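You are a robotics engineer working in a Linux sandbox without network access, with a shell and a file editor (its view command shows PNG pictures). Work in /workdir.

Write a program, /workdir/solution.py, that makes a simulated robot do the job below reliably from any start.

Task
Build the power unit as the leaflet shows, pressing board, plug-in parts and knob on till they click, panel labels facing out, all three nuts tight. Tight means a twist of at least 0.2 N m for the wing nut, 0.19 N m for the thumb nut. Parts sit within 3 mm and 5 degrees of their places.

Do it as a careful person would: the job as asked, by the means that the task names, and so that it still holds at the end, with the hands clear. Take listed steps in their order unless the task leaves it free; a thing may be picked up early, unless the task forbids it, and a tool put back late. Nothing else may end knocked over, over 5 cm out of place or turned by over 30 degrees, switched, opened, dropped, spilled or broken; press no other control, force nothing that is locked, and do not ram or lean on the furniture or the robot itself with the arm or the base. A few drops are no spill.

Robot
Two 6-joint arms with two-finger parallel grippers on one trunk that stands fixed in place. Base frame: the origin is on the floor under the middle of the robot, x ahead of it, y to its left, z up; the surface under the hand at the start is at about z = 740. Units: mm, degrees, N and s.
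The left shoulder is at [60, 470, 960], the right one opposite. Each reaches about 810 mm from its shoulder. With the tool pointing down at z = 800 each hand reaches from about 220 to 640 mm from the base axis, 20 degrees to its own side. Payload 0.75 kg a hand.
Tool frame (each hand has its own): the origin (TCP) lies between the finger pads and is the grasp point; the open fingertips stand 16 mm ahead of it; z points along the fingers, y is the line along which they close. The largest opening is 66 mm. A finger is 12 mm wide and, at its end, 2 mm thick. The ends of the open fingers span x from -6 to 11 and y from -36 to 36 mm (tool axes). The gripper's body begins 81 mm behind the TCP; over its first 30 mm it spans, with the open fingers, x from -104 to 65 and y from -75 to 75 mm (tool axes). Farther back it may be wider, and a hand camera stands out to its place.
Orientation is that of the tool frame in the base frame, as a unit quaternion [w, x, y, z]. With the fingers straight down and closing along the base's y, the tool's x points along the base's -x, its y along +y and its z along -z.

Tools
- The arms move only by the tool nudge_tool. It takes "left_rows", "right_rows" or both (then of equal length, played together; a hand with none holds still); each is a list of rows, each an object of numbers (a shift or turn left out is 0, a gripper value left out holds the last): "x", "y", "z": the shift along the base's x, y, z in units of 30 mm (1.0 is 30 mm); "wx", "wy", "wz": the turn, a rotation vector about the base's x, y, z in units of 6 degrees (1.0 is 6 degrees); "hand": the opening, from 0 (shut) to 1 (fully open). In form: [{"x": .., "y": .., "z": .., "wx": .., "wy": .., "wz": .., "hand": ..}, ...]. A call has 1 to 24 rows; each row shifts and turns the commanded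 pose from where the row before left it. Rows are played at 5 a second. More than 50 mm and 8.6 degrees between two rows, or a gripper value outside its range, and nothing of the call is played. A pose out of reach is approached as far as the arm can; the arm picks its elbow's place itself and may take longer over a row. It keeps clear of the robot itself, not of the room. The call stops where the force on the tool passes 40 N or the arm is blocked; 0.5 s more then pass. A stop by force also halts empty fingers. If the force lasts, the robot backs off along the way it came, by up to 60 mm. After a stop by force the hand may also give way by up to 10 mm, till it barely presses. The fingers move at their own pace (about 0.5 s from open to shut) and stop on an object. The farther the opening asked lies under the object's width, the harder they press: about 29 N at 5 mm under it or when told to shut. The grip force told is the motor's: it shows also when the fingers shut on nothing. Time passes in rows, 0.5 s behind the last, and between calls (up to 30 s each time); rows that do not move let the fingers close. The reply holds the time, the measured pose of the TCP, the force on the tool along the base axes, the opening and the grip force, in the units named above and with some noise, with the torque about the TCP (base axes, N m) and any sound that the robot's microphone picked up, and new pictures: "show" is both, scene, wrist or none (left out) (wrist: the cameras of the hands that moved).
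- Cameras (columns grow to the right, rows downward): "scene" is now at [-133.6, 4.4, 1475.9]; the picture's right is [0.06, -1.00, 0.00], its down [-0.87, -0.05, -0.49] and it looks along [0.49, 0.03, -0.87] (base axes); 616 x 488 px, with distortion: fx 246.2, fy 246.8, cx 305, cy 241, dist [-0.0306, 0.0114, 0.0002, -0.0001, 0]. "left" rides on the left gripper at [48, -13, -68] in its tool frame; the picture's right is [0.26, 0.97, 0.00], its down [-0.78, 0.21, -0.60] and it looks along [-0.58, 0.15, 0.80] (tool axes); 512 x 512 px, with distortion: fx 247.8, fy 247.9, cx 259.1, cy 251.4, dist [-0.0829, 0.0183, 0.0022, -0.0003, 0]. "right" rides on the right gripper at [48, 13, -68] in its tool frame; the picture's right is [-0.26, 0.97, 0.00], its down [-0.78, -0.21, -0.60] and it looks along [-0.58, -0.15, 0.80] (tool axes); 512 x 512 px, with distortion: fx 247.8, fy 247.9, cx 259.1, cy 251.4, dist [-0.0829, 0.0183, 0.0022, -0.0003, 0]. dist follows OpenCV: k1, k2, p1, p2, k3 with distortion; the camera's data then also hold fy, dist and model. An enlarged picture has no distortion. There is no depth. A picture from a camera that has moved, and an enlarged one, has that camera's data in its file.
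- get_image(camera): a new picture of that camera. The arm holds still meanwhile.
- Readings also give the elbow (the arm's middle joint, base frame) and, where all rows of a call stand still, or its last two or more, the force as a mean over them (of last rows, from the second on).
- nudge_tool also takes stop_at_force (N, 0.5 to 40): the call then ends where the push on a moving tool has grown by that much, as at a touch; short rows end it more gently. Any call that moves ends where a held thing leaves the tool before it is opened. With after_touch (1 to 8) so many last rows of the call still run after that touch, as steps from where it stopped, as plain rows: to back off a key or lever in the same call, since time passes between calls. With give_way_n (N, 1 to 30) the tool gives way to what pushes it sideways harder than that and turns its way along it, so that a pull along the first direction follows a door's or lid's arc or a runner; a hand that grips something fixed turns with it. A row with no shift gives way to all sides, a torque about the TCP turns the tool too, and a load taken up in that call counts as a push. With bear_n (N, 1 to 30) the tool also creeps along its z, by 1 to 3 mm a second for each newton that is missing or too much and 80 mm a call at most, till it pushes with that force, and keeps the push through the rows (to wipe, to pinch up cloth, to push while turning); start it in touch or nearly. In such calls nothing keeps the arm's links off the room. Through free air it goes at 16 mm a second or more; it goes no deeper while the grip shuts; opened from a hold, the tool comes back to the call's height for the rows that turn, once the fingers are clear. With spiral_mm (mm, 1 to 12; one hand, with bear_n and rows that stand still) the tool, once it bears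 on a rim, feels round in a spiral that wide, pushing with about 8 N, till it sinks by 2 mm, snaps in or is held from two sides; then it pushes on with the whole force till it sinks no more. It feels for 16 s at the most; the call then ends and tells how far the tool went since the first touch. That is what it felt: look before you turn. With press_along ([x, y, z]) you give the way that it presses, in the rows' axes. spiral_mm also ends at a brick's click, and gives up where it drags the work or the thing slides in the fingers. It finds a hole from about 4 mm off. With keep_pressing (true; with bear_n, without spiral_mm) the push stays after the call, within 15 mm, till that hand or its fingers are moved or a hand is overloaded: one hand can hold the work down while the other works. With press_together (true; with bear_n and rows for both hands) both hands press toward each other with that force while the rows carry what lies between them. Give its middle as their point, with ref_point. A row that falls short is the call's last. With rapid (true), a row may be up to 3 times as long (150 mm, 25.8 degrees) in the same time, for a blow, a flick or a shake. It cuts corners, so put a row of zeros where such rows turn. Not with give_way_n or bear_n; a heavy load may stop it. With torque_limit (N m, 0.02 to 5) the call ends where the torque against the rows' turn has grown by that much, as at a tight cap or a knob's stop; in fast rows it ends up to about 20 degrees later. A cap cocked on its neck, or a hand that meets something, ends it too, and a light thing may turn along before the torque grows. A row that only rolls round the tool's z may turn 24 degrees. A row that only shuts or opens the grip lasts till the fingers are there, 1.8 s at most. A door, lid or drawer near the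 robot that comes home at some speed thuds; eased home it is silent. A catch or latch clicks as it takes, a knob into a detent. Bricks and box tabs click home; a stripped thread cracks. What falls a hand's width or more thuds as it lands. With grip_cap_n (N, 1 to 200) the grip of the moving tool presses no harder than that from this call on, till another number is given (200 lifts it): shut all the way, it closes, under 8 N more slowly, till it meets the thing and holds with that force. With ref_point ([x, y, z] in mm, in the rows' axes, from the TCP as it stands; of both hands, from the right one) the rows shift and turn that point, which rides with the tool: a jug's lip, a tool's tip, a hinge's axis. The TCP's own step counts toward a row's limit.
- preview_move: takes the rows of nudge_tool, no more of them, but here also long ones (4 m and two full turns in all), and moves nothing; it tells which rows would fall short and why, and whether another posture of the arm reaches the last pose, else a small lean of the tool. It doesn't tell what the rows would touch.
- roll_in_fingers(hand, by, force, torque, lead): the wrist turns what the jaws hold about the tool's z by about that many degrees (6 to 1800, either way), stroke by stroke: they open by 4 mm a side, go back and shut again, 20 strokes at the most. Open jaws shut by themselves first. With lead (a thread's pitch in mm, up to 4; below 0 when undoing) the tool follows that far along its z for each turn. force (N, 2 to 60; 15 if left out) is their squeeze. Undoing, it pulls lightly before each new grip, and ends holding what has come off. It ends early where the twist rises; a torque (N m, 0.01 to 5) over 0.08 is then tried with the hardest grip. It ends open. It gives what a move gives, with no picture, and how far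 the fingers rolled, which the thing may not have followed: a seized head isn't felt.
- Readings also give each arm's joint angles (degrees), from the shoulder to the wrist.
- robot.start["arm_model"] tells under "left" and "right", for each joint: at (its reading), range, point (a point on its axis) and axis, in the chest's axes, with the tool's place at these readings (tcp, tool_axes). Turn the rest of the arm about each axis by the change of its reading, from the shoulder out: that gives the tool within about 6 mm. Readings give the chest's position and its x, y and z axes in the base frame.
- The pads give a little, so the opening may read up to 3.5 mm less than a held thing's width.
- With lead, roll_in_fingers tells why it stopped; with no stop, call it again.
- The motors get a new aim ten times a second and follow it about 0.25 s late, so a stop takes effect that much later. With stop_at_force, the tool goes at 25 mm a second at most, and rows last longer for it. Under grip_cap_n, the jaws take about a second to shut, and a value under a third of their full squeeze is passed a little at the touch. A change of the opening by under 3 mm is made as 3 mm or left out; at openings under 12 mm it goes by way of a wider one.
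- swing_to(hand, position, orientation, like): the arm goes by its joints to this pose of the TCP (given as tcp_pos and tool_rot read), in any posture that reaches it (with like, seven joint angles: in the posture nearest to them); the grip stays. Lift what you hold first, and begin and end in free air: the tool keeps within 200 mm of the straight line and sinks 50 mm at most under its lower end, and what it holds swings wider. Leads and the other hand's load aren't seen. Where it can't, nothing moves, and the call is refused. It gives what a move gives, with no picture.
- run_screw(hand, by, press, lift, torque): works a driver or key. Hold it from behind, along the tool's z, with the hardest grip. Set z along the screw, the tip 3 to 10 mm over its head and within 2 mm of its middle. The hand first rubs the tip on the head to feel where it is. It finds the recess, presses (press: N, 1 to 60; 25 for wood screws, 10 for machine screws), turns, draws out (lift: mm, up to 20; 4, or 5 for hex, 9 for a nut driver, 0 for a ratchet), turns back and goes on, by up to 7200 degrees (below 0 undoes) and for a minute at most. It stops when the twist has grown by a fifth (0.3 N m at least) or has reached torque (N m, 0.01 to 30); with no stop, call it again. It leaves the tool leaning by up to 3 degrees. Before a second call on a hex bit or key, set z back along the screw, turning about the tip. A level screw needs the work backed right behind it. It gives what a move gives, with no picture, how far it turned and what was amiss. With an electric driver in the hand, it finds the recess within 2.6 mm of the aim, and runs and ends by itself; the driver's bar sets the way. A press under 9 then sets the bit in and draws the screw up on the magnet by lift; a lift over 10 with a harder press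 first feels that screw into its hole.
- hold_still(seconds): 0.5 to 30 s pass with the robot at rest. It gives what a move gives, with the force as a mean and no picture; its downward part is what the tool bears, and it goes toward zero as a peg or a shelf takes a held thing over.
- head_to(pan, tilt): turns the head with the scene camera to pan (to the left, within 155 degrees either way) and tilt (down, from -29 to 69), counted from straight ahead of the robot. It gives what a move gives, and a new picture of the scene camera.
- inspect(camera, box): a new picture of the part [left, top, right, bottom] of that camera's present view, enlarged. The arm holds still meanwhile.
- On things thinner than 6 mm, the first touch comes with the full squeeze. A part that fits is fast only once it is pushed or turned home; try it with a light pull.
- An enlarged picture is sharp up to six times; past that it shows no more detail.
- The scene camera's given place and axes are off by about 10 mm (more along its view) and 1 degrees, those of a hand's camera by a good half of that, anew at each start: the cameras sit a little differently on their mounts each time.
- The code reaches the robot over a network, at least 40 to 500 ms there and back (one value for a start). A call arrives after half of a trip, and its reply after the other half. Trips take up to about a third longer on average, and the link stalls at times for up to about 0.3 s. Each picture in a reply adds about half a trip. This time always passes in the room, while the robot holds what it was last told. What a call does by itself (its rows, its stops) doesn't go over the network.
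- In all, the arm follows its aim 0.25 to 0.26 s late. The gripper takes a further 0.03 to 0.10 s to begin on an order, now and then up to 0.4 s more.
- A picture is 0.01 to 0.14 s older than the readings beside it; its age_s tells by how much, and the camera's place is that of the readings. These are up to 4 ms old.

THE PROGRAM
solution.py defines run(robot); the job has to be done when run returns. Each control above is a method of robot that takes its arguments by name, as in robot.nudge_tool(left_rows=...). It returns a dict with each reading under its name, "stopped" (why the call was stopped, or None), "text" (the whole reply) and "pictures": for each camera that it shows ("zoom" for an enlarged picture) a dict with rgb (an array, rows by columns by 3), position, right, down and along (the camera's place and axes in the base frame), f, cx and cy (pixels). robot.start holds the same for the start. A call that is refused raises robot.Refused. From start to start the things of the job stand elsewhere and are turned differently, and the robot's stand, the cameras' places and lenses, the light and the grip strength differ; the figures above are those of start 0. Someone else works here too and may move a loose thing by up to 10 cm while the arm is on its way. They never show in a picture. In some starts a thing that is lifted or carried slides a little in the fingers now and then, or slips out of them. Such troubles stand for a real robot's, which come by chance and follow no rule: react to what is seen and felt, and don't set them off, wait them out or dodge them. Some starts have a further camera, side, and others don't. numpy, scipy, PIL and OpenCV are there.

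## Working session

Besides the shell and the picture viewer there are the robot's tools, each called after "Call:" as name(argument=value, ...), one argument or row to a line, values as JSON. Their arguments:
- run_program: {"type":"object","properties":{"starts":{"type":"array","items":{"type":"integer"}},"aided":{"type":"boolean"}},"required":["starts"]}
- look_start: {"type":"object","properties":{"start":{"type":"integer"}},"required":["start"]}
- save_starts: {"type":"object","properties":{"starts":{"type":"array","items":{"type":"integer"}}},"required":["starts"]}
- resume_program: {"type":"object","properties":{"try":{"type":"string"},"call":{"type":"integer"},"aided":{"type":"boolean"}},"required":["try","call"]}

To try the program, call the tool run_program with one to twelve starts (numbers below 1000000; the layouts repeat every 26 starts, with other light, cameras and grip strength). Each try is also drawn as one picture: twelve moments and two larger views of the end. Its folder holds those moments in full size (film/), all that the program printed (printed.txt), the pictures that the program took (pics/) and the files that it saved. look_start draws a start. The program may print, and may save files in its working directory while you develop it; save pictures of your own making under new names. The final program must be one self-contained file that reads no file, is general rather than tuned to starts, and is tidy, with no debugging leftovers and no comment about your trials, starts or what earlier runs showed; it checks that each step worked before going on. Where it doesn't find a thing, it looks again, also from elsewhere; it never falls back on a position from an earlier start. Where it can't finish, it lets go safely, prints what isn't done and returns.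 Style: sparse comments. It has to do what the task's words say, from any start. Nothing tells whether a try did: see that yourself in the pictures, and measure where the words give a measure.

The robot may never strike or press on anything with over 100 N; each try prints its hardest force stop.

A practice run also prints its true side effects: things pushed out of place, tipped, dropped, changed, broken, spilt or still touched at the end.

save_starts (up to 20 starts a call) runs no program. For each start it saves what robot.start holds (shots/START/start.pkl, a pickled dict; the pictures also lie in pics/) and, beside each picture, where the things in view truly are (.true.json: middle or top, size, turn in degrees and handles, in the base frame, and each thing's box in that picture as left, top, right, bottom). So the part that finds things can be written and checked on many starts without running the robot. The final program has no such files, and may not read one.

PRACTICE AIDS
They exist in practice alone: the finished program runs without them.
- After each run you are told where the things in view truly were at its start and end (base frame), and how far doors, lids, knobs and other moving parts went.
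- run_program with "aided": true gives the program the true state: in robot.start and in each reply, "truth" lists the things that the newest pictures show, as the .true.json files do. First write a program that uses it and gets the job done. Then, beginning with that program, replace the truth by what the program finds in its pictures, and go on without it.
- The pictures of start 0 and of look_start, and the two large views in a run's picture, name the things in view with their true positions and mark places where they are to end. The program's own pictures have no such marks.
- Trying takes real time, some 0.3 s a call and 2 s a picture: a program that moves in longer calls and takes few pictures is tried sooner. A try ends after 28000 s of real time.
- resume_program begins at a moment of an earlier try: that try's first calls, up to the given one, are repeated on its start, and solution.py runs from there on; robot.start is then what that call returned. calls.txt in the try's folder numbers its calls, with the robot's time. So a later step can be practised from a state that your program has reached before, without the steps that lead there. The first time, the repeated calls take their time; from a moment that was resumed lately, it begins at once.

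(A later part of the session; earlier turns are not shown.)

```bash
cd /workdir && awk '$1>=1150 && $1<=1500' runs/063_start438/log.txt | grep -v "play\| unit \|votes\|label" | cut -c1-125 | head -90
```

```text
1150 1424 sight fan 0.87 0.87 426 [0.3 1.5 -0.9 1.8 -0.6 -0.6]
1150 1424 check [0.4 1.9 0.0 2.4 -0.7 0.0] 
1150 1424 #### STATE 14 front panel
1152 1427 sight front panel 0.94 0.83 545 [0.3 0.8 0.0 -0.0 0.0 0.0]
1152 1427 == pick front panel 0.05 left 2 0.93
1154 1430 sight front panel 0.84 0.64 696 [-0.3 -0.2 0.0 0.0 0.1 -0.1]
1158 1434 at [0.1 0.1 -0.4 -0.0 0.4 0.1]
1159 1436 grip 1.60 32.50
1160 1437 put 0.02 True [391.5 153.2 745.9]
1167 1449 panel 0.85 0.90 0.61 [-0.2 -1.1 -0.8 1.5 -1.1 0.4] [-0.0 0.4 0.0 -0.6 -0.0 -0.6]
1172 1454 at [-0.9 -0.1 1.1 0.2 0.4 0.4]
1176 1458 at [1.7 -0.0 2.1 -0.5 -0.3 0.6]
1180 1463 at [0.4 0.0 0.9 -0.0 0.2 0.5]
1186 1469 sunk [1.6 4.3 37.8 0.3 0.1 0.6]
1187 1472 wiggled [0.9 4.4 37.8 0.4 0.2 0.5]
1194 1481 panel 0.77 0.88 0.64 [-7.7 -0.3 -1.9 0.5 -11.3 0.5] [-0.0 0.5 0.0 -0.6 0.0 -0.7]
1195 1481 !!! TROUBLE the front panel has turned in the fingers
1197 1483 == aside front panel
1205 1498 panel 0.91 0.85 0.64 [0.1 -0.4 0.4 0.6 0.4 0.5] [-0.0 0.4 0.0 -0.5 0.0 -0.5]
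1218 1511 sunk [0.8 -0.4 -0.0 0.4 -0.3 -0.1]
1224 1521 sight front panel 0.97 0.84 554 [0.1 -0.6 0.0 -0.0 0.0 0.2]
1224 1521 == pick front panel 0.05 left 2 0.93
1226 1524 sight front panel 0.85 0.65 697 [-0.4 -0.2 0.0 0.0 0.0 -0.1]
1230 1528 at [-0.0 0.1 0.1 0.2 -0.1 -0.4]
1231 1530 grip 1.60 32.80
1232 1531 put 0.02 True [391.4 153.9 747.4]
1239 1543 panel 0.85 0.90 0.58 [-0.5 -1.3 -0.8 1.5 -1.2 0.5] [-0.0 0.5 0.0 -0.5 -0.0 -0.6]
1244 1548 at [1.3 0.9 0.6 -0.6 0.8 0.8]
1248 1552 at [0.6 -0.6 -0.4 0.0 -0.1 0.1]
1252 1557 at [-0.2 -0.4 0.4 0.1 -0.1 0.2]
1258 1562 sunk [1.8 4.1 37.2 0.6 -0.2 0.6]
1259 1566 wiggled [1.1 4.3 37.4 0.8 -0.2 0.2]
1266 1574 panel 0.77 0.84 0.60 [-7.3 -0.4 -1.2 0.6 -10.4 0.8] [-0.0 0.7 0.0 -0.8 -0.0 -1.1]
1267 1574 !!! TROUBLE the front panel has turned in the fingers
1269 1577 == aside front panel
1277 1592 panel 0.91 0.84 0.64 [0.0 -0.6 -0.0 0.7 0.3 0.7] [-0.0 0.6 0.0 -0.6 -0.0 -0.7]
1285 1601 sunk [2.2 -1.9 12.8 0.3 -0.2 0.2]
1286 1604 wiggled [2.2 -1.7 12.9 0.4 -0.2 0.1]
1286 1604 !!! TROUBLE the front panel does not go into the rack
1289 1607 == aside front panel
1297 1620 panel 0.92 0.86 0.63 [-4.7 -0.9 -0.6 1.2 -7.1 0.2] [-0.0 0.3 0.0 -0.3 0.0 -0.4]
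1309 1633 sunk [0.9 -1.5 0.2 0.2 -0.3 -0.5]
1315 1642 sight front panel 0.97 0.82 550 [0.5 -1.5 0.0 -0.0 0.0 0.1]
1315 1642 == pick front panel 0.05 left 2 0.93
1317 1646 sight front panel 0.83 0.59 697 [-0.4 -0.2 0.0 0.0 0.1 -0.2]
1321 1650 at [-0.1 -0.1 -0.3 0.2 -0.0 0.4]
1322 1651 grip 1.60 33.40
1323 1652 put 0.02 True [391.4 153.9 747.3]
1330 1664 panel 0.84 0.90 0.57 [-0.7 -1.2 -0.7 1.6 -1.3 0.5] [-0.0 0.4 0.0 -0.5 -0.0 -0.6]
1335 1669 at [-0.4 1.2 -0.1 -0.2 0.2 -0.1]
1339 1673 at [1.0 0.3 0.3 -0.2 -0.2 1.0]
1343 1678 at [0.7 0.3 0.7 0.2 -0.2 0.5]
1349 1684 sunk [2.7 0.1 31.4 0.1 -0.6 0.9]
1350 1687 wiggled [2.7 -0.1 31.3 0.1 -0.7 0.9]
1357 1696 panel 0.77 0.86 0.66 [-12.1 -0.4 -2.2 0.4 -16.4 0.4] [-0.0 0.6 0.0 -0.5 0.0 -0.6]
1358 1696 !!! TROUBLE the front panel has turned in the fingers
1360 1698 == aside front panel
1368 1713 panel 0.80 0.84 0.63 [0.2 -0.1 0.3 0.2 0.5 0.2] [-0.0 0.2 0.0 -0.2 0.0 -0.3]
1381 1726 sunk [1.0 -2.3 0.1 0.1 -0.3 -0.1]
1387 1736 sight front panel 0.96 0.82 550 [0.2 -2.0 -0.0 -0.0 0.0 0.2]
1387 1736 == pick front panel 0.05 left 2 0.93
1389 1740 sight front panel 0.84 0.63 696 [-0.4 -0.2 0.0 0.0 0.1 -0.2]
1393 1744 at [0.6 0.2 0.7 -0.1 -0.1 0.1]
1394 1745 grip 1.60 32.50
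1395 1746 put 0.03 True [391.4 153.6 747.2]
1402 1758 panel 0.85 0.91 0.59 [-0.5 -1.1 -0.7 1.6 -1.2 0.4] [-0.0 0.4 0.0 -0.6 0.0 -0.5]
1407 1763 at [-1.1 -0.2 0.2 -0.5 0.3 0.7]
1411 1768 at [1.7 0.7 1.5 -0.0 -0.0 0.9]
1415 1772 at [-1.1 0.1 0.4 0.3 0.0 0.2]
1421 1778 sunk [1.6 4.1 36.4 0.8 -0.1 0.4]
1422 1781 wiggled [1.0 4.1 36.5 0.8 0.0 0.1]
1429 1790 panel 0.77 0.89 0.65 [-8.2 -0.2 -1.9 0.3 -11.7 0.5] [-0.0 0.4 0.0 -0.4 -0.0 -0.7]
1430 1790 !!! TROUBLE the front panel has turned in the fingers
1432 1792 == aside front panel
1440 1807 panel 0.91 0.81 0.63 [0.1 -0.6 0.3 0.6 0.5 0.5] [-0.0 0.6 0.0 -0.5 0.0 -0.5]
1453 1820 sunk [0.3 -2.6 0.4 -0.0 -0.4 -0.1]
1459 1831 sight front panel 0.97 0.84 550 [0.4 -2.1 0.0 -0.0 0.0 0.3]
1459 1831 == pick front panel 0.05 left 2 0.94
1461 1834 sight front panel 0.84 0.58 697 [-0.6 -0.3 0.0 0.0 0.1 -0.1]
1465 1838 at [0.3 1.1 -0.3 -0.1 0.2 -0.1]
1466 1839 grip 1.60 33.00
1467 1841 put 0.03 True [391.4 153.8 747.6]
1474 1852 panel 0.84 0.91 0.57 [-0.5 -0.9 -0.8 1.4 -1.2 0.4] [-0.0 0.2 0.0 -0.4 0.0 -0.6]
1479 1857 at [0.2 0.5 0.6 -0.1 0.2 0.1]
1490 1868 sunk [0.5 1.1 2.0 0.1 -0.1 0.3]
1497 1878 sight front panel 0.93 0.71 574 [0.5 -0.4 -0.2 -0.2 0.3 -0.1]
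1497 1878 check [0.1 -0.0 0.0 0.0 0.0 -0.1] 
1497 1878 #### STATE 15 rear panel
1497 1878 == pull left [-60.0 0.0 0.0] []
```

```bash
cd /workdir && awk '$1>=1540 && $1<=1775' runs/063_start443/log.txt | grep "sunk\|wigg\|check\|TROU\| nut \[\|pull" | cut -c1-100 | head -40; awk '$1>=685 && $1<=712' runs/063_start440/log.txt | cut -c1-170
```

```text
1557 2268 == pull right [-43.3 -25.0 0.0] []
1599 2331 sunk [0.4 -0.1 12.5 0.0 0.1 -0.1]
1600 2335 wiggled [-0.0 0.3 12.5 0.4 0.5 -0.4]
1610 2344 sunk [0.5 0.4 12.7 -0.0 -0.4 0.6]
1611 2347 wiggled [0.1 1.1 12.4 0.0 0.1 0.2]
1625 2362 sunk [0.7 -0.4 12.5 0.1 0.0 0.5]
1626 2366 wiggled [1.0 0.3 12.5 0.4 0.2 -0.1]
1640 2380 sunk [-0.7 1.5 12.6 0.1 -0.2 0.4]
1641 2384 wiggled [-0.9 1.4 12.4 0.4 0.1 -0.0]
1655 2398 sunk [1.1 1.0 12.3 0.3 -0.0 0.2]
1656 2402 wiggled [1.6 1.4 12.4 0.6 0.5 -0.5]
1671 2418 sunk [0.5 0.0 12.1 0.8 0.2 -0.1]
1672 2421 wiggled [0.9 0.2 12.1 0.9 0.5 -0.7]
1686 2436 sunk [1.3 -1.3 12.4 0.3 0.2 0.1]
1687 2439 wiggled [0.8 -1.3 12.3 0.4 0.6 -0.2]
1697 2449 sunk [-1.1 1.8 12.2 0.3 0.3 0.5]
1698 2452 wiggled [-0.2 3.0 12.0 0.3 0.5 -0.0]
1699 2454 !!! TROUBLE the thumb nut does not go in
1729 2490 sunk [0.4 0.7 12.8 -0.1 -0.4 0.1]
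1730 2494 wiggled [0.6 1.1 12.7 -0.2 -0.5 -0.4]
1745 2510 sunk [0.7 2.9 12.6 -0.0 0.0 0.2]
1746 2513 wiggled [0.7 2.8 12.5 0.0 -0.2 -0.1]
1766 2535 sunk [-0.8 -0.9 6.6 0.4 0.2 0.0]
1771 2539 check [-1.5 -1.2 6.2 -0.5 0.2 -0.0] 
1773 2545 nut [127.5 -1.9 76.3]
689 1100 down [-1.9 -2.0 -0.1 0.0 0.7 0.0]
692 1104 == pick capacitor 0.03 left 23.50 0.81
695 1114 sight capacitor 0.66 0.75 520 [-3.1 -2.3 -0.2 -0.0 0.1 0.6]
699 1119   TEXT left hand out of reach, approached as far as the arm can: row 2 (row 2: the arm would meet the robot's body; short by 4.0 mm and 0.0 degrees)
699 1119 !!! TROUBLE the left arm fell short (out of reach)
701 1122 == pick capacitor 0.04 left 23.50 0.81
703 1126 sight capacitor 0.66 0.75 512 [0.1 -0.1 -0.3 -0.0 0.0 -0.2]
707 1132 at [0.4 -0.8 -0.1 0.3 0.1 -0.4]
708 1133 grip 21.90 31.50
710 1135 held 0.64 489 [-0.2 0.1 -0.1 0.1 -0.2 -0.4] 21.90
710 1135 put 0.03 True [372.9 109.8 753.6]
712 1138 held 0.69 488 [0.0 0.0 0.0 0.0 -0.0 -0.0] 21.90
```

```bash
cd /workdir && ls && wc -l src/*.py
```

```text
bak
dev
log.txt
pics
runs
shots
solution.py
src
start0
trace.txt
truth.pkl
v
   101 src/a_geom.py
   132 src/b_shape.py
   166 src/c_parts.py
   231 src/d_vision.py
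   110 src/e_arm.py
   291 src/f_motion.py
   101 src/g_calibrate.py
   290 src/h_find.py
   239 src/i_things.py
   166 src/j_plan.py
   533 src/k_world.py
   341 src/m_build.py
   226 src/n_job.py
  2927 total
```

```bash
cd /workdir && cat src/n_job.py
```

```text
# ---------------------------------------------------------------- the job

TRIES = 14


class Job:
    def __init__(self, robot):
        self.robot, self.hands = robot, Hands(robot)
        self.world, self.sites = self.hands.world, list(STEPS)

    def persist(self, step, *about):
        for _ in range(TRIES):
            try:
                return step(*about)
            except (Trouble, self.robot.Refused) as trouble:
                log("!!! TROUBLE", trouble)  #D
                last = trouble
                self.recover()
        raise Trouble(last)

    def recover(self):
        """Gets the hands clear after a mishap."""
        load = self.hands.load
        for arm in self.hands.arms:
            if not arm.parked:
                with suppress(Stopped):
                    arm.relax()
                    if load and load.arm is arm:
                        load.thing.pose = arm.tool @ load.pose
                        if not load.held:
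                            load.thing.lost, load.thing.fallen, self.hands.load = True, True, None
                    elif arm.squeezing:
                        arm.grip(arm.width + 10)
                    points = np.vstack([hand_at(arm.width), *([load.hull] if load and load.arm is arm else [])])
                    lift = self.world.relief(load and load.thing).lift(apply(arm.tool, points)) + 20
                    if lift > 5:
                        arm.rise(min(lift, 90), 10)

    def refind(self, thing):
        """Makes sure that it is known where the thing is, and which way round."""
        if thing.lost:
            self.world.search(thing)
        if not thing.told and not self.world.tell_apart(thing):
            thing.lost = True
            raise Trouble(f"the {thing.name} is not where it was")

    def put_aside(self, things, footprint=np.zeros((0, 3))):
        for thing in things:
            log("== aside", thing.name)  #D
            if not self.hands.load:
                self.refind(thing)
            if "panel" in thing.name:
                self.hands.stand_in_rack()
            else:
                self.hands.carry(thing, self.world.route_aside(thing, footprint))

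    def reconsider(self, thing):
        """A part that will not go in may not be the way round that it seemed: looks at it afresh on the bench."""
        if thing.doubts + thing.fallen > 1 and len(KINDS[thing.name].rests) > 1:
            if not thing.on_bench:
                self.put_aside([thing])
            thing.lost, thing.doubts = True, 0
        self.refind(thing)

    def stand_up(self, thing):
        if "panel" in thing.name:
            route = Route(self.hands.arms, thing.kind, self.world.relief(thing), np.zeros((0, 4, 4)))
            route.ahead = thing.kind.prices
            self.hands.pick(thing, route)
            self.hands.stand_in_rack()
        else:
            route = self.world.route_upright(thing)
            self.hands.set_down(self.hands.carry(thing, route), route.relief, feel=False)
            thing.lost = True

    def pull(self, pull):
        log("== pull", pull.arm.side, pull.move, [t.name for t in pull.blockers])  #D
        self.put_aside(pull.blockers, posed(pull.poses, UNIT_OUTLINE))
        self.hands.drag(pull.arm, pull.tool, pull.move)
        self.refind(self.world.named("chassis"))

    def get_ready(self, thing):
        """Frees the hands where it can, finds what is lost, and draws the unit within reach for the next part."""
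        world, chassis, load = self.world, self.world.named("chassis"), self.hands.load
        if load and (load.thing is not thing or world.has_room_for(load)):
            self.put_aside([load.thing])
        for other in (chassis, *world.things):
            if other.lost:
                self.refind(other)
        for _ in range(4):
            if not self.hands.load and world.overreach(chassis.pose, self.sites[:1])[0] > 0:
                for pull in islice(world.pulls(self.sites, False), 1):
                    self.pull(pull)

    def open_route(self, thing, site):
        """The part's route, once the other parts or the unit are out of its way."""
        for _ in range(4):
            route = self.world.route(thing, site)
            if self.hands.load or route.pick(thing.pose).arm:
                return route
            blockers = self.world.blockers(thing, site)
            if blockers:
                self.put_aside(*blockers)
            else:
                self.pull(self.world.freeing_pull(thing, self.sites))
        raise Trouble(f"the {thing.name} has no way to its place")

    def fetch(self, site, thing):
        """Gets the part into a hand, held fit for its site. Returns its goal, and the relief around."""
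        self.get_ready(thing)
        if not self.hands.load:
            if site.torque and self.world.at_its_place(thing):
                raise Home(f"the {thing.name} is on its thread")
            self.reconsider(thing)
            if thing.overturned:
                self.stand_up(thing)
                raise Trouble(f"the {thing.name} keeps falling over")
        route = self.open_route(thing, site)
        return self.hands.carry(thing, route), route.relief

    def place(self, site, thing):
        hands, host = self.hands, self.world.named(site.host)
        try:
            goal, relief = self.fetch(site, thing)
        except Home:
            return site.pose
        local, arm = inv(host.pose) @ goal, hands.load.arm
        try:
            hands.insert(site, local, relief)
            return self.settle(arm, site, thing, local)
        except Trouble:
            if not (site.clicks and arm.clicked):
                thing.doubts += 1
                raise
        hands.load, thing.pose = None, host.pose @ local
        self.recover()
        return local

    def settle(self, arm, site, thing, local):
        """Checks a part that was put in, presses it home if need be, and returns its pose on its host."""
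        world, hands, host = self.world, self.hands, self.world.named(site.host)
        miss = self.misfit(arm, thing, host, local)
        if site.clicks and not arm.clicked and miss < 7:
            with suppress(Stopped):
                hands.press(arm, thing)
            miss = self.misfit(arm, thing, host, local)
            for side in world.directions(thing.middle, 3):
                if not arm.clicked and miss < 1:
                    miss = self.misfit(world.face(thing.middle, 150 + thing.shape.radius, side, [arm]), thing, host, local)
        if not (site.clicks and arm.clicked) and miss > (1 if site.clicks else 8 if site.torque else 3):
            raise Trouble(f"the {thing.name} does not sit right")
        if thing.shape.radius > 70 and miss < 3:
            return moved(local, offset(local, inv(host.pose) @ thing.pose) * (1, 1, 0, 0, 0, 1))
        return local

    def misfit(self, arm, thing, host, local):
        """How far the part under the hand is seen to be from its place, a degree of tilt counting 0.6 mm.
        If it seems to lie too deep, its distance from the camera is misjudged. A panel that is down is held by its slots."""
        if "panel" in thing.name:
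            near_side = max(self.world.sides(thing), key=lambda side: side @ (arm.shoulder[:3, 3] - thing.middle))
            self.world.face(thing.middle, 240, near_side, [arm])
            thing.votes[:] = 0
        unit_seen = self.world.sight_unit(arm)
        if not self.world.sight(arm, thing, spread(2, 2, 3, 3), 4, host.pose @ local):
            self.world.named("chassis").lost |= not unit_seen
            return np.inf
        d = offset(host.pose @ local, thing.pose)
        depth = thing.middle - (arm.tool @ arm.kin.eye)[:3, 3]
        d[:3] -= depth * min(d[2], 0) / depth[2]
        d *= (0.6, 0.6, 1, 1, 1, 0.6) if "panel" in thing.name else (1, 1, 1, 1, 1, 0)
        log("check", d * U, arm.heard)  #D
        return max(norm(d[:3]), 0.6 * norm(d[3:]) / DEG)

    def tighten(self, site, nut):
        """Screws the nut down; False if it turns out not to be on its thread."""
        host, twists = self.world.named(site.host), [0.0]
        for _ in range(2):
            self.get_ready(nut)
            nut.pose = shift(*(host.pose @ site.pose - nut.pose)[:2, 3], 0) @ nut.pose
            with suppress(Missing):
                for _ in range(25):
                    twists += self.hands.screw(nut, site.torque, twists[-1])
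                    host.pose = shift(*(nut.pose - host.pose @ site.pose)[:2, 3], 0) @ host.pose
                    if max(twists) > site.torque + 0.06 or sum(twist > site.torque for twist in twists) > 3:
                        return True
                raise Trouble(f"the {nut.name} does not get tight")
        nut.lost = nut.fallen = True
        return False

    def build(self, site):
        host, self.hands.shifts = self.world.named(site.host), cycle(AIM_SHIFTS)
        thing = min((thing for thing in self.world.things if thing.name == site.part and not thing.host),
                    key=lambda thing: norm(thing.middle - host.middle))
        for _ in range(4):
            local = self.persist(self.place, site, thing)
            if not site.torque or self.persist(self.tighten, site, thing):
                turned = site.pose @ rz(heading((inv(host.pose) @ thing.pose)[:, 0]))
                thing.host, thing.local = host, turned if site.torque else local
                return
        raise Trouble(f"the {thing.name} does not stay on its thread")

    def work(self):
        self.persist(self.world.survey)
        while self.sites:
            checkpoint(self)  #D
            self.build(self.sites[0])
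            del self.sites[0]

    def retire(self):
        if self.hands.load:
            self.put_aside([self.hands.load.thing])
        self.world.make_way(None)


def run(robot):
    job = Job(robot)
    try:
        job.work()
    except Trouble as trouble:
        print(f"Stopped, because {trouble}. Not done:", ", ".join(site.part for site in job.sites))
    try:
        job.persist(job.retire)
    except Trouble as trouble:
        print(f"The hands are not parked, because {trouble}.")
```

```bash
cd /workdir && cat src/m_build.py
```

```text
# ---------------------------------------------------------------- handling parts

AIM_SHIFTS = 1.2 * np.array([(0, 0), (0, 0), (-1, 0), (1, 0), (0, 1), (0, -1), (-2, 0), (2, 0),
                             (0, 0), (-1, 1), (1, -1), (-1, -1), (1, 1), (0, 0), (0, 2), (0, -2)])


def slipping(twists, torque):
    """Whether the fingers have begun to slide round a nut that is tight."""
    return max(twists) > max(torque + 0.02, twists[-1] + 0.07) or sum(twist > torque - 0.02 for twist in twists) > 10


class Hands:
    def __init__(self, robot):
        self.arms = [Arm(robot, side) for side in SHOULDERS]
        self.world, self.load, self.shifts = World(self.arms), None, cycle(AIM_SHIFTS)

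    def opening(self, T, width, relief, most):
        """The widest opening that leaves the fingers clear of the neighbours."""
        return next((min(width + room, OPENING) for room in range(most, 5, -2)
                     if relief.pinch(T, min(width + room, OPENING), True) < 0), width + 5)

    def hover(self, arm, T, relief, least, width=None):
        points = self.load.hull if self.load else np.zeros((0, 3))
        height = max(least, relief.lift(apply(T, np.vstack([hand_at(width or arm.width), points]))) + 12)
        self.world.make_way(arm)
        arm.travel(arm.aloft(T, height, 3.5), relief, width, points)

    def take(self, arm, T, width, name, askew=0.0):
        """Comes down from the hover to T and grips; what is met askew by this angle may stay so."""
        arm.slide(arm.aloft(T, arm.tool[2, 3] - T[2, 3] - 6, 1.5))
        arm.poise(T, PAD, 0.6)
        for most in (14, 6):
            if 1.8 < arm.tool[2, 3] - T[2, 3] < most:
                arm.close_in(T, PAD)
        if width == PANEL_HEIGHT:
            arm.sink([2] * 4)
        log("at", offset(T, arm.tool) * U)  #D
        if arm.tool[2, 3] > T[2, 3] + 3:
            arm.kin.shunned.append(T)
            raise Trouble(f"the fingers do not get down round the {name}")
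        arm.grip(0)
        log("grip", arm.width, arm.reply[arm.side + "_grasp_force"])  #D
        if arm.width < 0.35 * width - 0.5 or not -4.7 < arm.width - width < 3.1 + 15 * askew:
            arm.grip(width + 10)
            raise Trouble(f"a poor grip on the {name}")

    def pick(self, thing, route):
        world = self.world
        for _ in range(4):
            cost, arm, approach, grasp, width = route.pick(thing.pose)
            if arm is None:
                raise Trouble(f"no way to grip the {thing.name} and bring it there")
            planned = thing.pose @ approach
            log("== pick", thing.name, cost, arm.side, width, np.arccos(-planned[2, 2] * 0.9999) / DEG)  #D
            self.hover(arm, planned, world.relief(), 35, self.opening(planned, width, route.relief, thing.kind.room))
            if not world.sight(arm, thing, thing.kind.prior, 10):
                thing.lost = True
                raise Trouble(f"the {thing.name} is not where it was")
            if not thing.told:
                raise Trouble(f"the {thing.name} lies differently")
            if (abs(offset(planned, thing.pose @ approach)) < np.repeat((14, 12 * DEG), 3)).all():
                break
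        else:
            raise Trouble(f"the {thing.name} is seen somewhere else each time")
        try:
            self.take(arm, thing.pose @ approach, width, thing.name, norm(offset(approach, grasp)[3:]))
        except Trouble:
            thing.misses += 1
            if thing.misses % 3 == 0:
                thing.lost = thing.fallen = True
            raise
        self.load = Load(arm, thing, grasp, width)
        self.lift(route)

    def lift(self, route):
        arm, thing = self.load.arm, self.load.thing
        low = arm.tool[2, 3]
        arm.rise(max(route.relief.lift(apply(thing.pose, thing.kind.hull), True), 0) + 18, 8)
        if arm.tool[2, 3] < low + 5:
            if self.world.at_its_place(thing):
                self.let_go(route.relief)
                raise Home(f"the {thing.name} sits fast")
            arm.rise(32, 8)
        self.check_load()

    def check_load(self, doubt=0.0, thorough=False):
        """Feels and looks that the part is in the fingers; a panel that is held by its faces takes a thorough check to see."""
        load = self.load
        if load.held and load.width < 3 and thorough:
            self.world.sight_panel(load)
        if not load.held or load.width > 3 and not self.world.sight_held(load, doubt):
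            raise Trouble(f"the {load.thing.name} has slipped")

    def let_go(self, relief):
        load, arm = self.load, self.load.arm
        arm.relax()
        load.thing.pose, self.load = arm.tool @ load.pose, None
        arm.grip(self.opening(arm.tool, max(load.width, arm.width), relief, min(load.thing.kind.room - 5, 14)))
        arm.rise(36, 10)

    def set_down(self, pose, relief, feel=True):
        load, arm = self.load, self.load.arm
        planned = pose @ inv(load.pose)
        self.hover(arm, planned, relief, 32)
        if not load.held:
            raise Trouble(f"the {load.thing.name} has slipped")
        load.thing.lost = not self.world.sight_held(load)
        T = pose @ inv(load.pose)
        if relief.pinch(T, arm.width, True) > max(relief.pinch(planned, arm.width, True), 0) + 6:
            raise Trouble(f"the {load.thing.name} has turned in the fingers")
        with suppress(Stopped):
            if load.seen:
                arm.poise(raised(T, -2), PAD, 0)
            for most in (2.3, 3.5):
                if arm.tool[2, 3] > T[2, 3] + 1.5:
                    arm.sink([2.5] * (18 if feel else int((arm.tool[2, 3] - T[2, 3]) / 2.5 + 0.5)), most)
        log("down", offset(T, arm.tool) * U)  #D
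        if load.seen and arm.tool[2, 3] > T[2, 3] + 11:
            self.world.free[cells_of(apply(pose, load.thing.kind.hull))] = False
            raise Trouble(f"something is in the way of the {load.thing.name}")
        load.thing.lost |= arm.tool[2, 3] > T[2, 3] + 5
        self.let_go(relief)
        load.thing.pose = pose

    def put_back(self, relief):
        """Sets the load down where it was taken, however it lies in the fingers by now."""
        thing, pose = self.load.thing, self.load.source @ self.load.pose
        self.set_down(raised(pose, max(relief.lift(apply(pose, thing.kind.hull), True), 0) + 4), relief)
        thing.lost = thing.fallen = True

    def hand_over(self, along, lean):
        """Passes a panel to the other hand, which takes its upper edge this far from the middle, and leaning away."""
        load, thing, giver, relief = self.load, self.load.thing, self.load.arm, self.world.relief(self.load.thing)
        taker, away = self.world.other_arm(giver), rz(np.pi * (apply(inv(load.pose), -60 * UP)[0] > 0))
        grasp = away @ shift(along, 0, 42) @ ry(lean * DEG) @ DOWN @ shift(-PAD)
        self.world.make_way(giver)
        giver.travel(self.world.meeting(load, grasp) @ inv(load.pose), relief, None, load.hull)
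        self.check_load()
        thing.pose = giver.tool @ load.pose
        taker.travel(thing.pose @ grasp @ shift(0, 0, -70), relief, 30)
        taker.slide(thing.pose @ grasp, 8)
        taker.grip(0)
        log("handed", offset(thing.pose @ grasp, taker.tool) * U, taker.width, giver.width, taker.q / DEG, giver.q / DEG)  #D
        taken = Load(taker, thing, grasp, 2)
        self.load, leaving = (taken, load) if taken.held else (load, taken)
        leaving.arm.grip(leaving.width + 28)
        leaving.arm.slide(leaving.arm.tool @ shift(0, 0, -70), 8)
        self.world.make_way(self.load.arm)
        if self.load is load:
            raise Trouble(f"the other hand has missed the {thing.name}")

    def stand_in_rack(self):
        """Stands the held panel in the rack, which also turns it straight in the fingers."""
        thing, rack = self.load.thing, self.world.named("rack")
        arm, relief = self.world.nearest_arm(rack.middle), self.world.relief(thing)
        while self.load.width == PANEL_HEIGHT or self.load.arm is not arm:
            self.hand_over(*((55, 40) if self.load.arm is arm else (40, 10)))
        load = self.load
        slot = min(rack.pose @ STOCK["rack"][0][1] @ KINDS[thing.name].twins, key=lambda T: arm.kin.strain(T @ load.grasp))
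        self.hover(arm, slot @ load.grasp, relief, 70)
        self.check_load(thorough=True)
        straight = shift(apply(inv(load.pose), PAD) - apply(load.grasp, PAD)) @ load.grasp
        droop = max(slot[2, 3] - apply(slot @ straight, load.hull)[:, 2].min(), 0)
        arm.poise(raised(slot @ straight, 16 + droop), PAD)
        arm.close_in(raised(slot @ straight, 16 + droop), PAD)
        load.pose = inv(straight)
        if not self.feed(slot, 5):
            raise Trouble(f"the {thing.name} does not go into the rack")
        self.let_go(relief)
        thing.found(slot)

    def look_ahead(self, thing, route):
        """A large part hides the unit, so the arm that is to put it in looks at the unit beforehand."""
        if thing.name in LARGE:
            _, arm, _, grasp, width = route.pick(thing.pose)
            if arm and route.put(arm, grasp, width)[2]:
                self.world.check_unit(self.world.face(self.world.named("chassis").middle, 230, UP, [arm]))

    def carry(self, thing, route):
        """Takes a thing by the route's stops, till it is held fit for the goal, which is returned."""
        for _ in range(6):
            if not self.load:
                self.look_ahead(thing, route)
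                self.pick(thing, route)
            cost, pose, there = route.put(self.load.arm, inv(self.load.pose), self.load.width)
            log("put", cost, there, pose[:3, 3])  #D
            if not np.isfinite(cost):
                if "panel" not in thing.name:
                    self.put_back(route.relief)
                raise Trouble(f"no place for the {thing.name} as it is held")
            if there:
                return pose
            self.set_down(pose, route.relief)
            if not len(route.goals):
                return pose
        raise Trouble(f"the {thing.name} does not come to lie right in the hand")

    def aim(self, site, local, relief):
        """Holds the part over its site, ever anew and a little elsewhere. Yields its place as seen from there."""
        world, load, arm = self.world, self.load, self.load.arm
        host = world.named(site.host)
        marks = load.thing.kind.hull * (1, 1, 0) * (len(load.thing.kind.same) < YAWS and not site.torque)

        def seated():
            return host.pose @ local @ inv(load.pose)

        self.hover(arm, host.pose @ shift(site.shy) @ local @ inv(load.pose), relief, site.entry + 34)
        for change in islice(self.shifts, 2 if site.part == "lid" else 8):
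            self.check_load(thorough=True)
            if load.thing.shape.radius < 70:
                world.check_unit(arm)
            else:
                world.sight_unit(arm, 8)
            swing = norm(offset(load.grasp, inv(load.pose))[3:])
            if slack(arm.kin.rough_joints(seated())) < -4 * DEG or "panel" in site.part and swing > 9 * DEG:
                raise Trouble(f"the {site.part} has turned in the fingers")
            aside = shift(seated()[:3, :2] @ change * (1, 1, 0) + (site.entry + 2) * UP)
            for again in range(3):
                arm.poise(aside @ seated(), load.pose[:3, 3])
                if not again:
                    self.check_load(doubt=0.1)
                    world.sight_unit(arm)
                arm.close_in(aside @ seated(), load.pose[:3, 3])
                log("at", offset(aside @ seated() @ load.pose, arm.tool @ load.pose) * U)  #D
                if arm.miss(aside @ seated(), apply(load.pose, marks)) < 0.7 + 0.2 * again:
                    break
            yield host.pose @ local
            arm.slide(arm.aloft(seated(), site.entry + 34, 3), 8)
        raise Trouble(f"the {site.part} does not go in")

    def feed(self, place, snug):
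        """Lowers the part towards its place, feeling its way; True if less than `snug` is left."""
        load, arm = self.load, self.load.arm
        for entered in range(12):
            long, firmly = max(load.height_over(place) - 16, 0), entered and load.height_over(place) > snug + 3
            arm.sink([3, 3, 3, *[long / (long // 12 + 1)] * int(np.ceil(long / 12)), 3, 3, 3, 3, 3], 5.5 if firmly else 2.3)
            before = load.height_over(place)
            log("sunk", offset(place, arm.tool @ load.pose) * U)  #D
            if before < snug:
                return True
            arm.jiggle(min(2 * DEG, 1.5 / load.thing.shape.radius))
            log("wiggled", offset(place, arm.tool @ load.pose) * U)  #D
            if load.height_over(place) > before - 1.2:
                break
        return load.height_over(place) < snug

    def push(self, place, snug):
        """Pushes the held part in; False if that only tips it."""
        load, arm = self.load, self.load.arm
        for force in (8, 14, 20, 26):
            if not arm.clicked:
                arm.shove(force)
                log("push", force, offset(place, arm.tool @ load.pose) * U, np.array(arm.reply[arm.side + "_ft_force"]))  #D
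            if not arm.clicked:
                self.check_load()
                if load.height_over(place) < -5:
                    load.pose = inv(arm.tool) @ place
                if norm(offset(place, arm.tool @ load.pose)[3:5]) > 5 * DEG or load.height_over(place) > snug + 1.5:
                    arm.relax()
                    return False
        return True

    def insert(self, site, local, relief):
        """Puts the held part into its site and lets go."""
        self.load.arm.heard = ""
        for k, place in enumerate(self.aim(site, local, relief)):
            snug = site.snug + 0.12 * k
            if self.feed(place, snug) and (not site.clicks or self.push(place, snug)) or self.load.arm.clicked:
                break
        self.let_go(relief)

    def press(self, arm, thing):
        """Presses on the part below with the fingertips, ever harder till it clicks."""
        top = apply(thing.pose, thing.kind.top)
        T = shift(top - apply(arm.tool, (PAD[0], 0, TIP))) @ arm.tool
        arm.slide(arm.aloft(T, 34, 2))
        arm.grip(6)
        arm.poise(T, PAD, 0.5)
        arm.sink([3] * 5)
        for force in (12, 18, 24, 29, 34):
            if not arm.clicked:
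                arm.shove(force)
                log("press", force, offset(T, arm.tool) * U, np.array(arm.reply[arm.side + "_ft_force"]))  #D
        arm.relax()
        arm.rise(25, 10)
        arm.grip(50)

    def screw(self, nut, torque, before):
        """Gives the nut one stroke, and returns the twists that were felt; `before` is the last one so far."""
        (width, upright), axis, chassis = NUT_GRIPS[nut.name], nut.pose[:3, 3], self.world.named("chassis")
        arm, relief = self.world.nearest_arm(axis), self.world.relief(nut)
        T = max(plumb(nut.pose) @ nut.kind.same @ upright,
                key=lambda T: len(arm.stroke(about(axis, rz(12 * DEG)) @ T, axis, relief)))
        self.hover(arm, T, relief, 33, 44)
        if not any(self.world.sight(arm, nut, spread(search / 2, 1, 1, 30), search) for search in (6, 20)):
            chassis.lost = True
            raise Missing(f"the {nut.name} is not seen on its thread")
        log("nut", (inv(chassis.pose) @ nut.pose)[:3, 3])  #D
        T = min(plumb(nut.pose) @ nut.kind.same @ upright, key=lambda T: norm(offset(arm.tool, T)[3:]))
        if norm(offset(arm.tool, T)[3:]) > 12 * DEG or arm.miss(T, PAD) > 14:
            return []
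        arm.grip(width + 14)
        self.take(arm, T, width, nut.name)
        held, path = inv(arm.tool) @ nut.pose, arm.stroke(arm.tool, nut.pose[:3, 3], relief)[1:]
        twists, firm = [min(before, 0.15)], arm.width - 1.2
        while len(path) and arm.width > firm and twists[-1] < torque + 0.08 and not slipping(twists, torque):
            rows, path = np.split(path, [1 if max(twists[-3:]) > 0.12 or twists[-1] > 0.08 else 4])
            try:
                twists.append(arm.twist(rows, twists[-1]))
            except Stopped:
                break
            log("twist", twists[-1], arm.width)  #D
        arm.relax()
        nut.pose = shift(*(nut.pose - arm.tool @ held)[:2, 3], 0) @ arm.tool @ held
        arm.grip(width + 14)
        arm.rise(30, 10)
        return twists[1:]

    def drag(self, arm, T, move):
        """Pulls the unit along by the stud that the hand grips at T, just as hard as it takes."""
        chassis, way, force = self.world.named("chassis"), unit(move), 3.0
        local = inv(chassis.pose) @ T
        self.hover(arm, T, self.world.relief(), 40, 26)
        self.world.check_unit(arm)
        self.take(arm, chassis.pose @ local, 6, "stud")
        start, done, chassis.lost = arm.tool, 0.0, True
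        for _ in range(70):
            before, ahead = arm.tool, shift(way * (done + 4)) @ start
            arm.play([arm.kin.joints(ahead)], push=[np.r_[force * way + (ahead - before)[:3, 3] * (0.15, 0.15, 0), 0, 0, 0]])
            step = (apply(arm.tool, PAD) - apply(before, PAD)) * (1, 1, 0)
            done, force = done + step @ way, np.clip(force + 0.25 * np.clip(6 - step @ way, -6, 5), 1.5, 24)
            chassis.pose = dragged(chassis.pose, apply(local, PAD), unit(step), norm(step))[-1]
            log("drag", done, force, offset(shift(way * done) @ start, arm.tool) * U, arm.width)  #D
            if done > norm(move) - 4:
                break
        arm.relax()
        arm.grip(26)
        arm.rise(60, 12)
        chassis.lost = not self.world.sight_unit(arm, 25)
```

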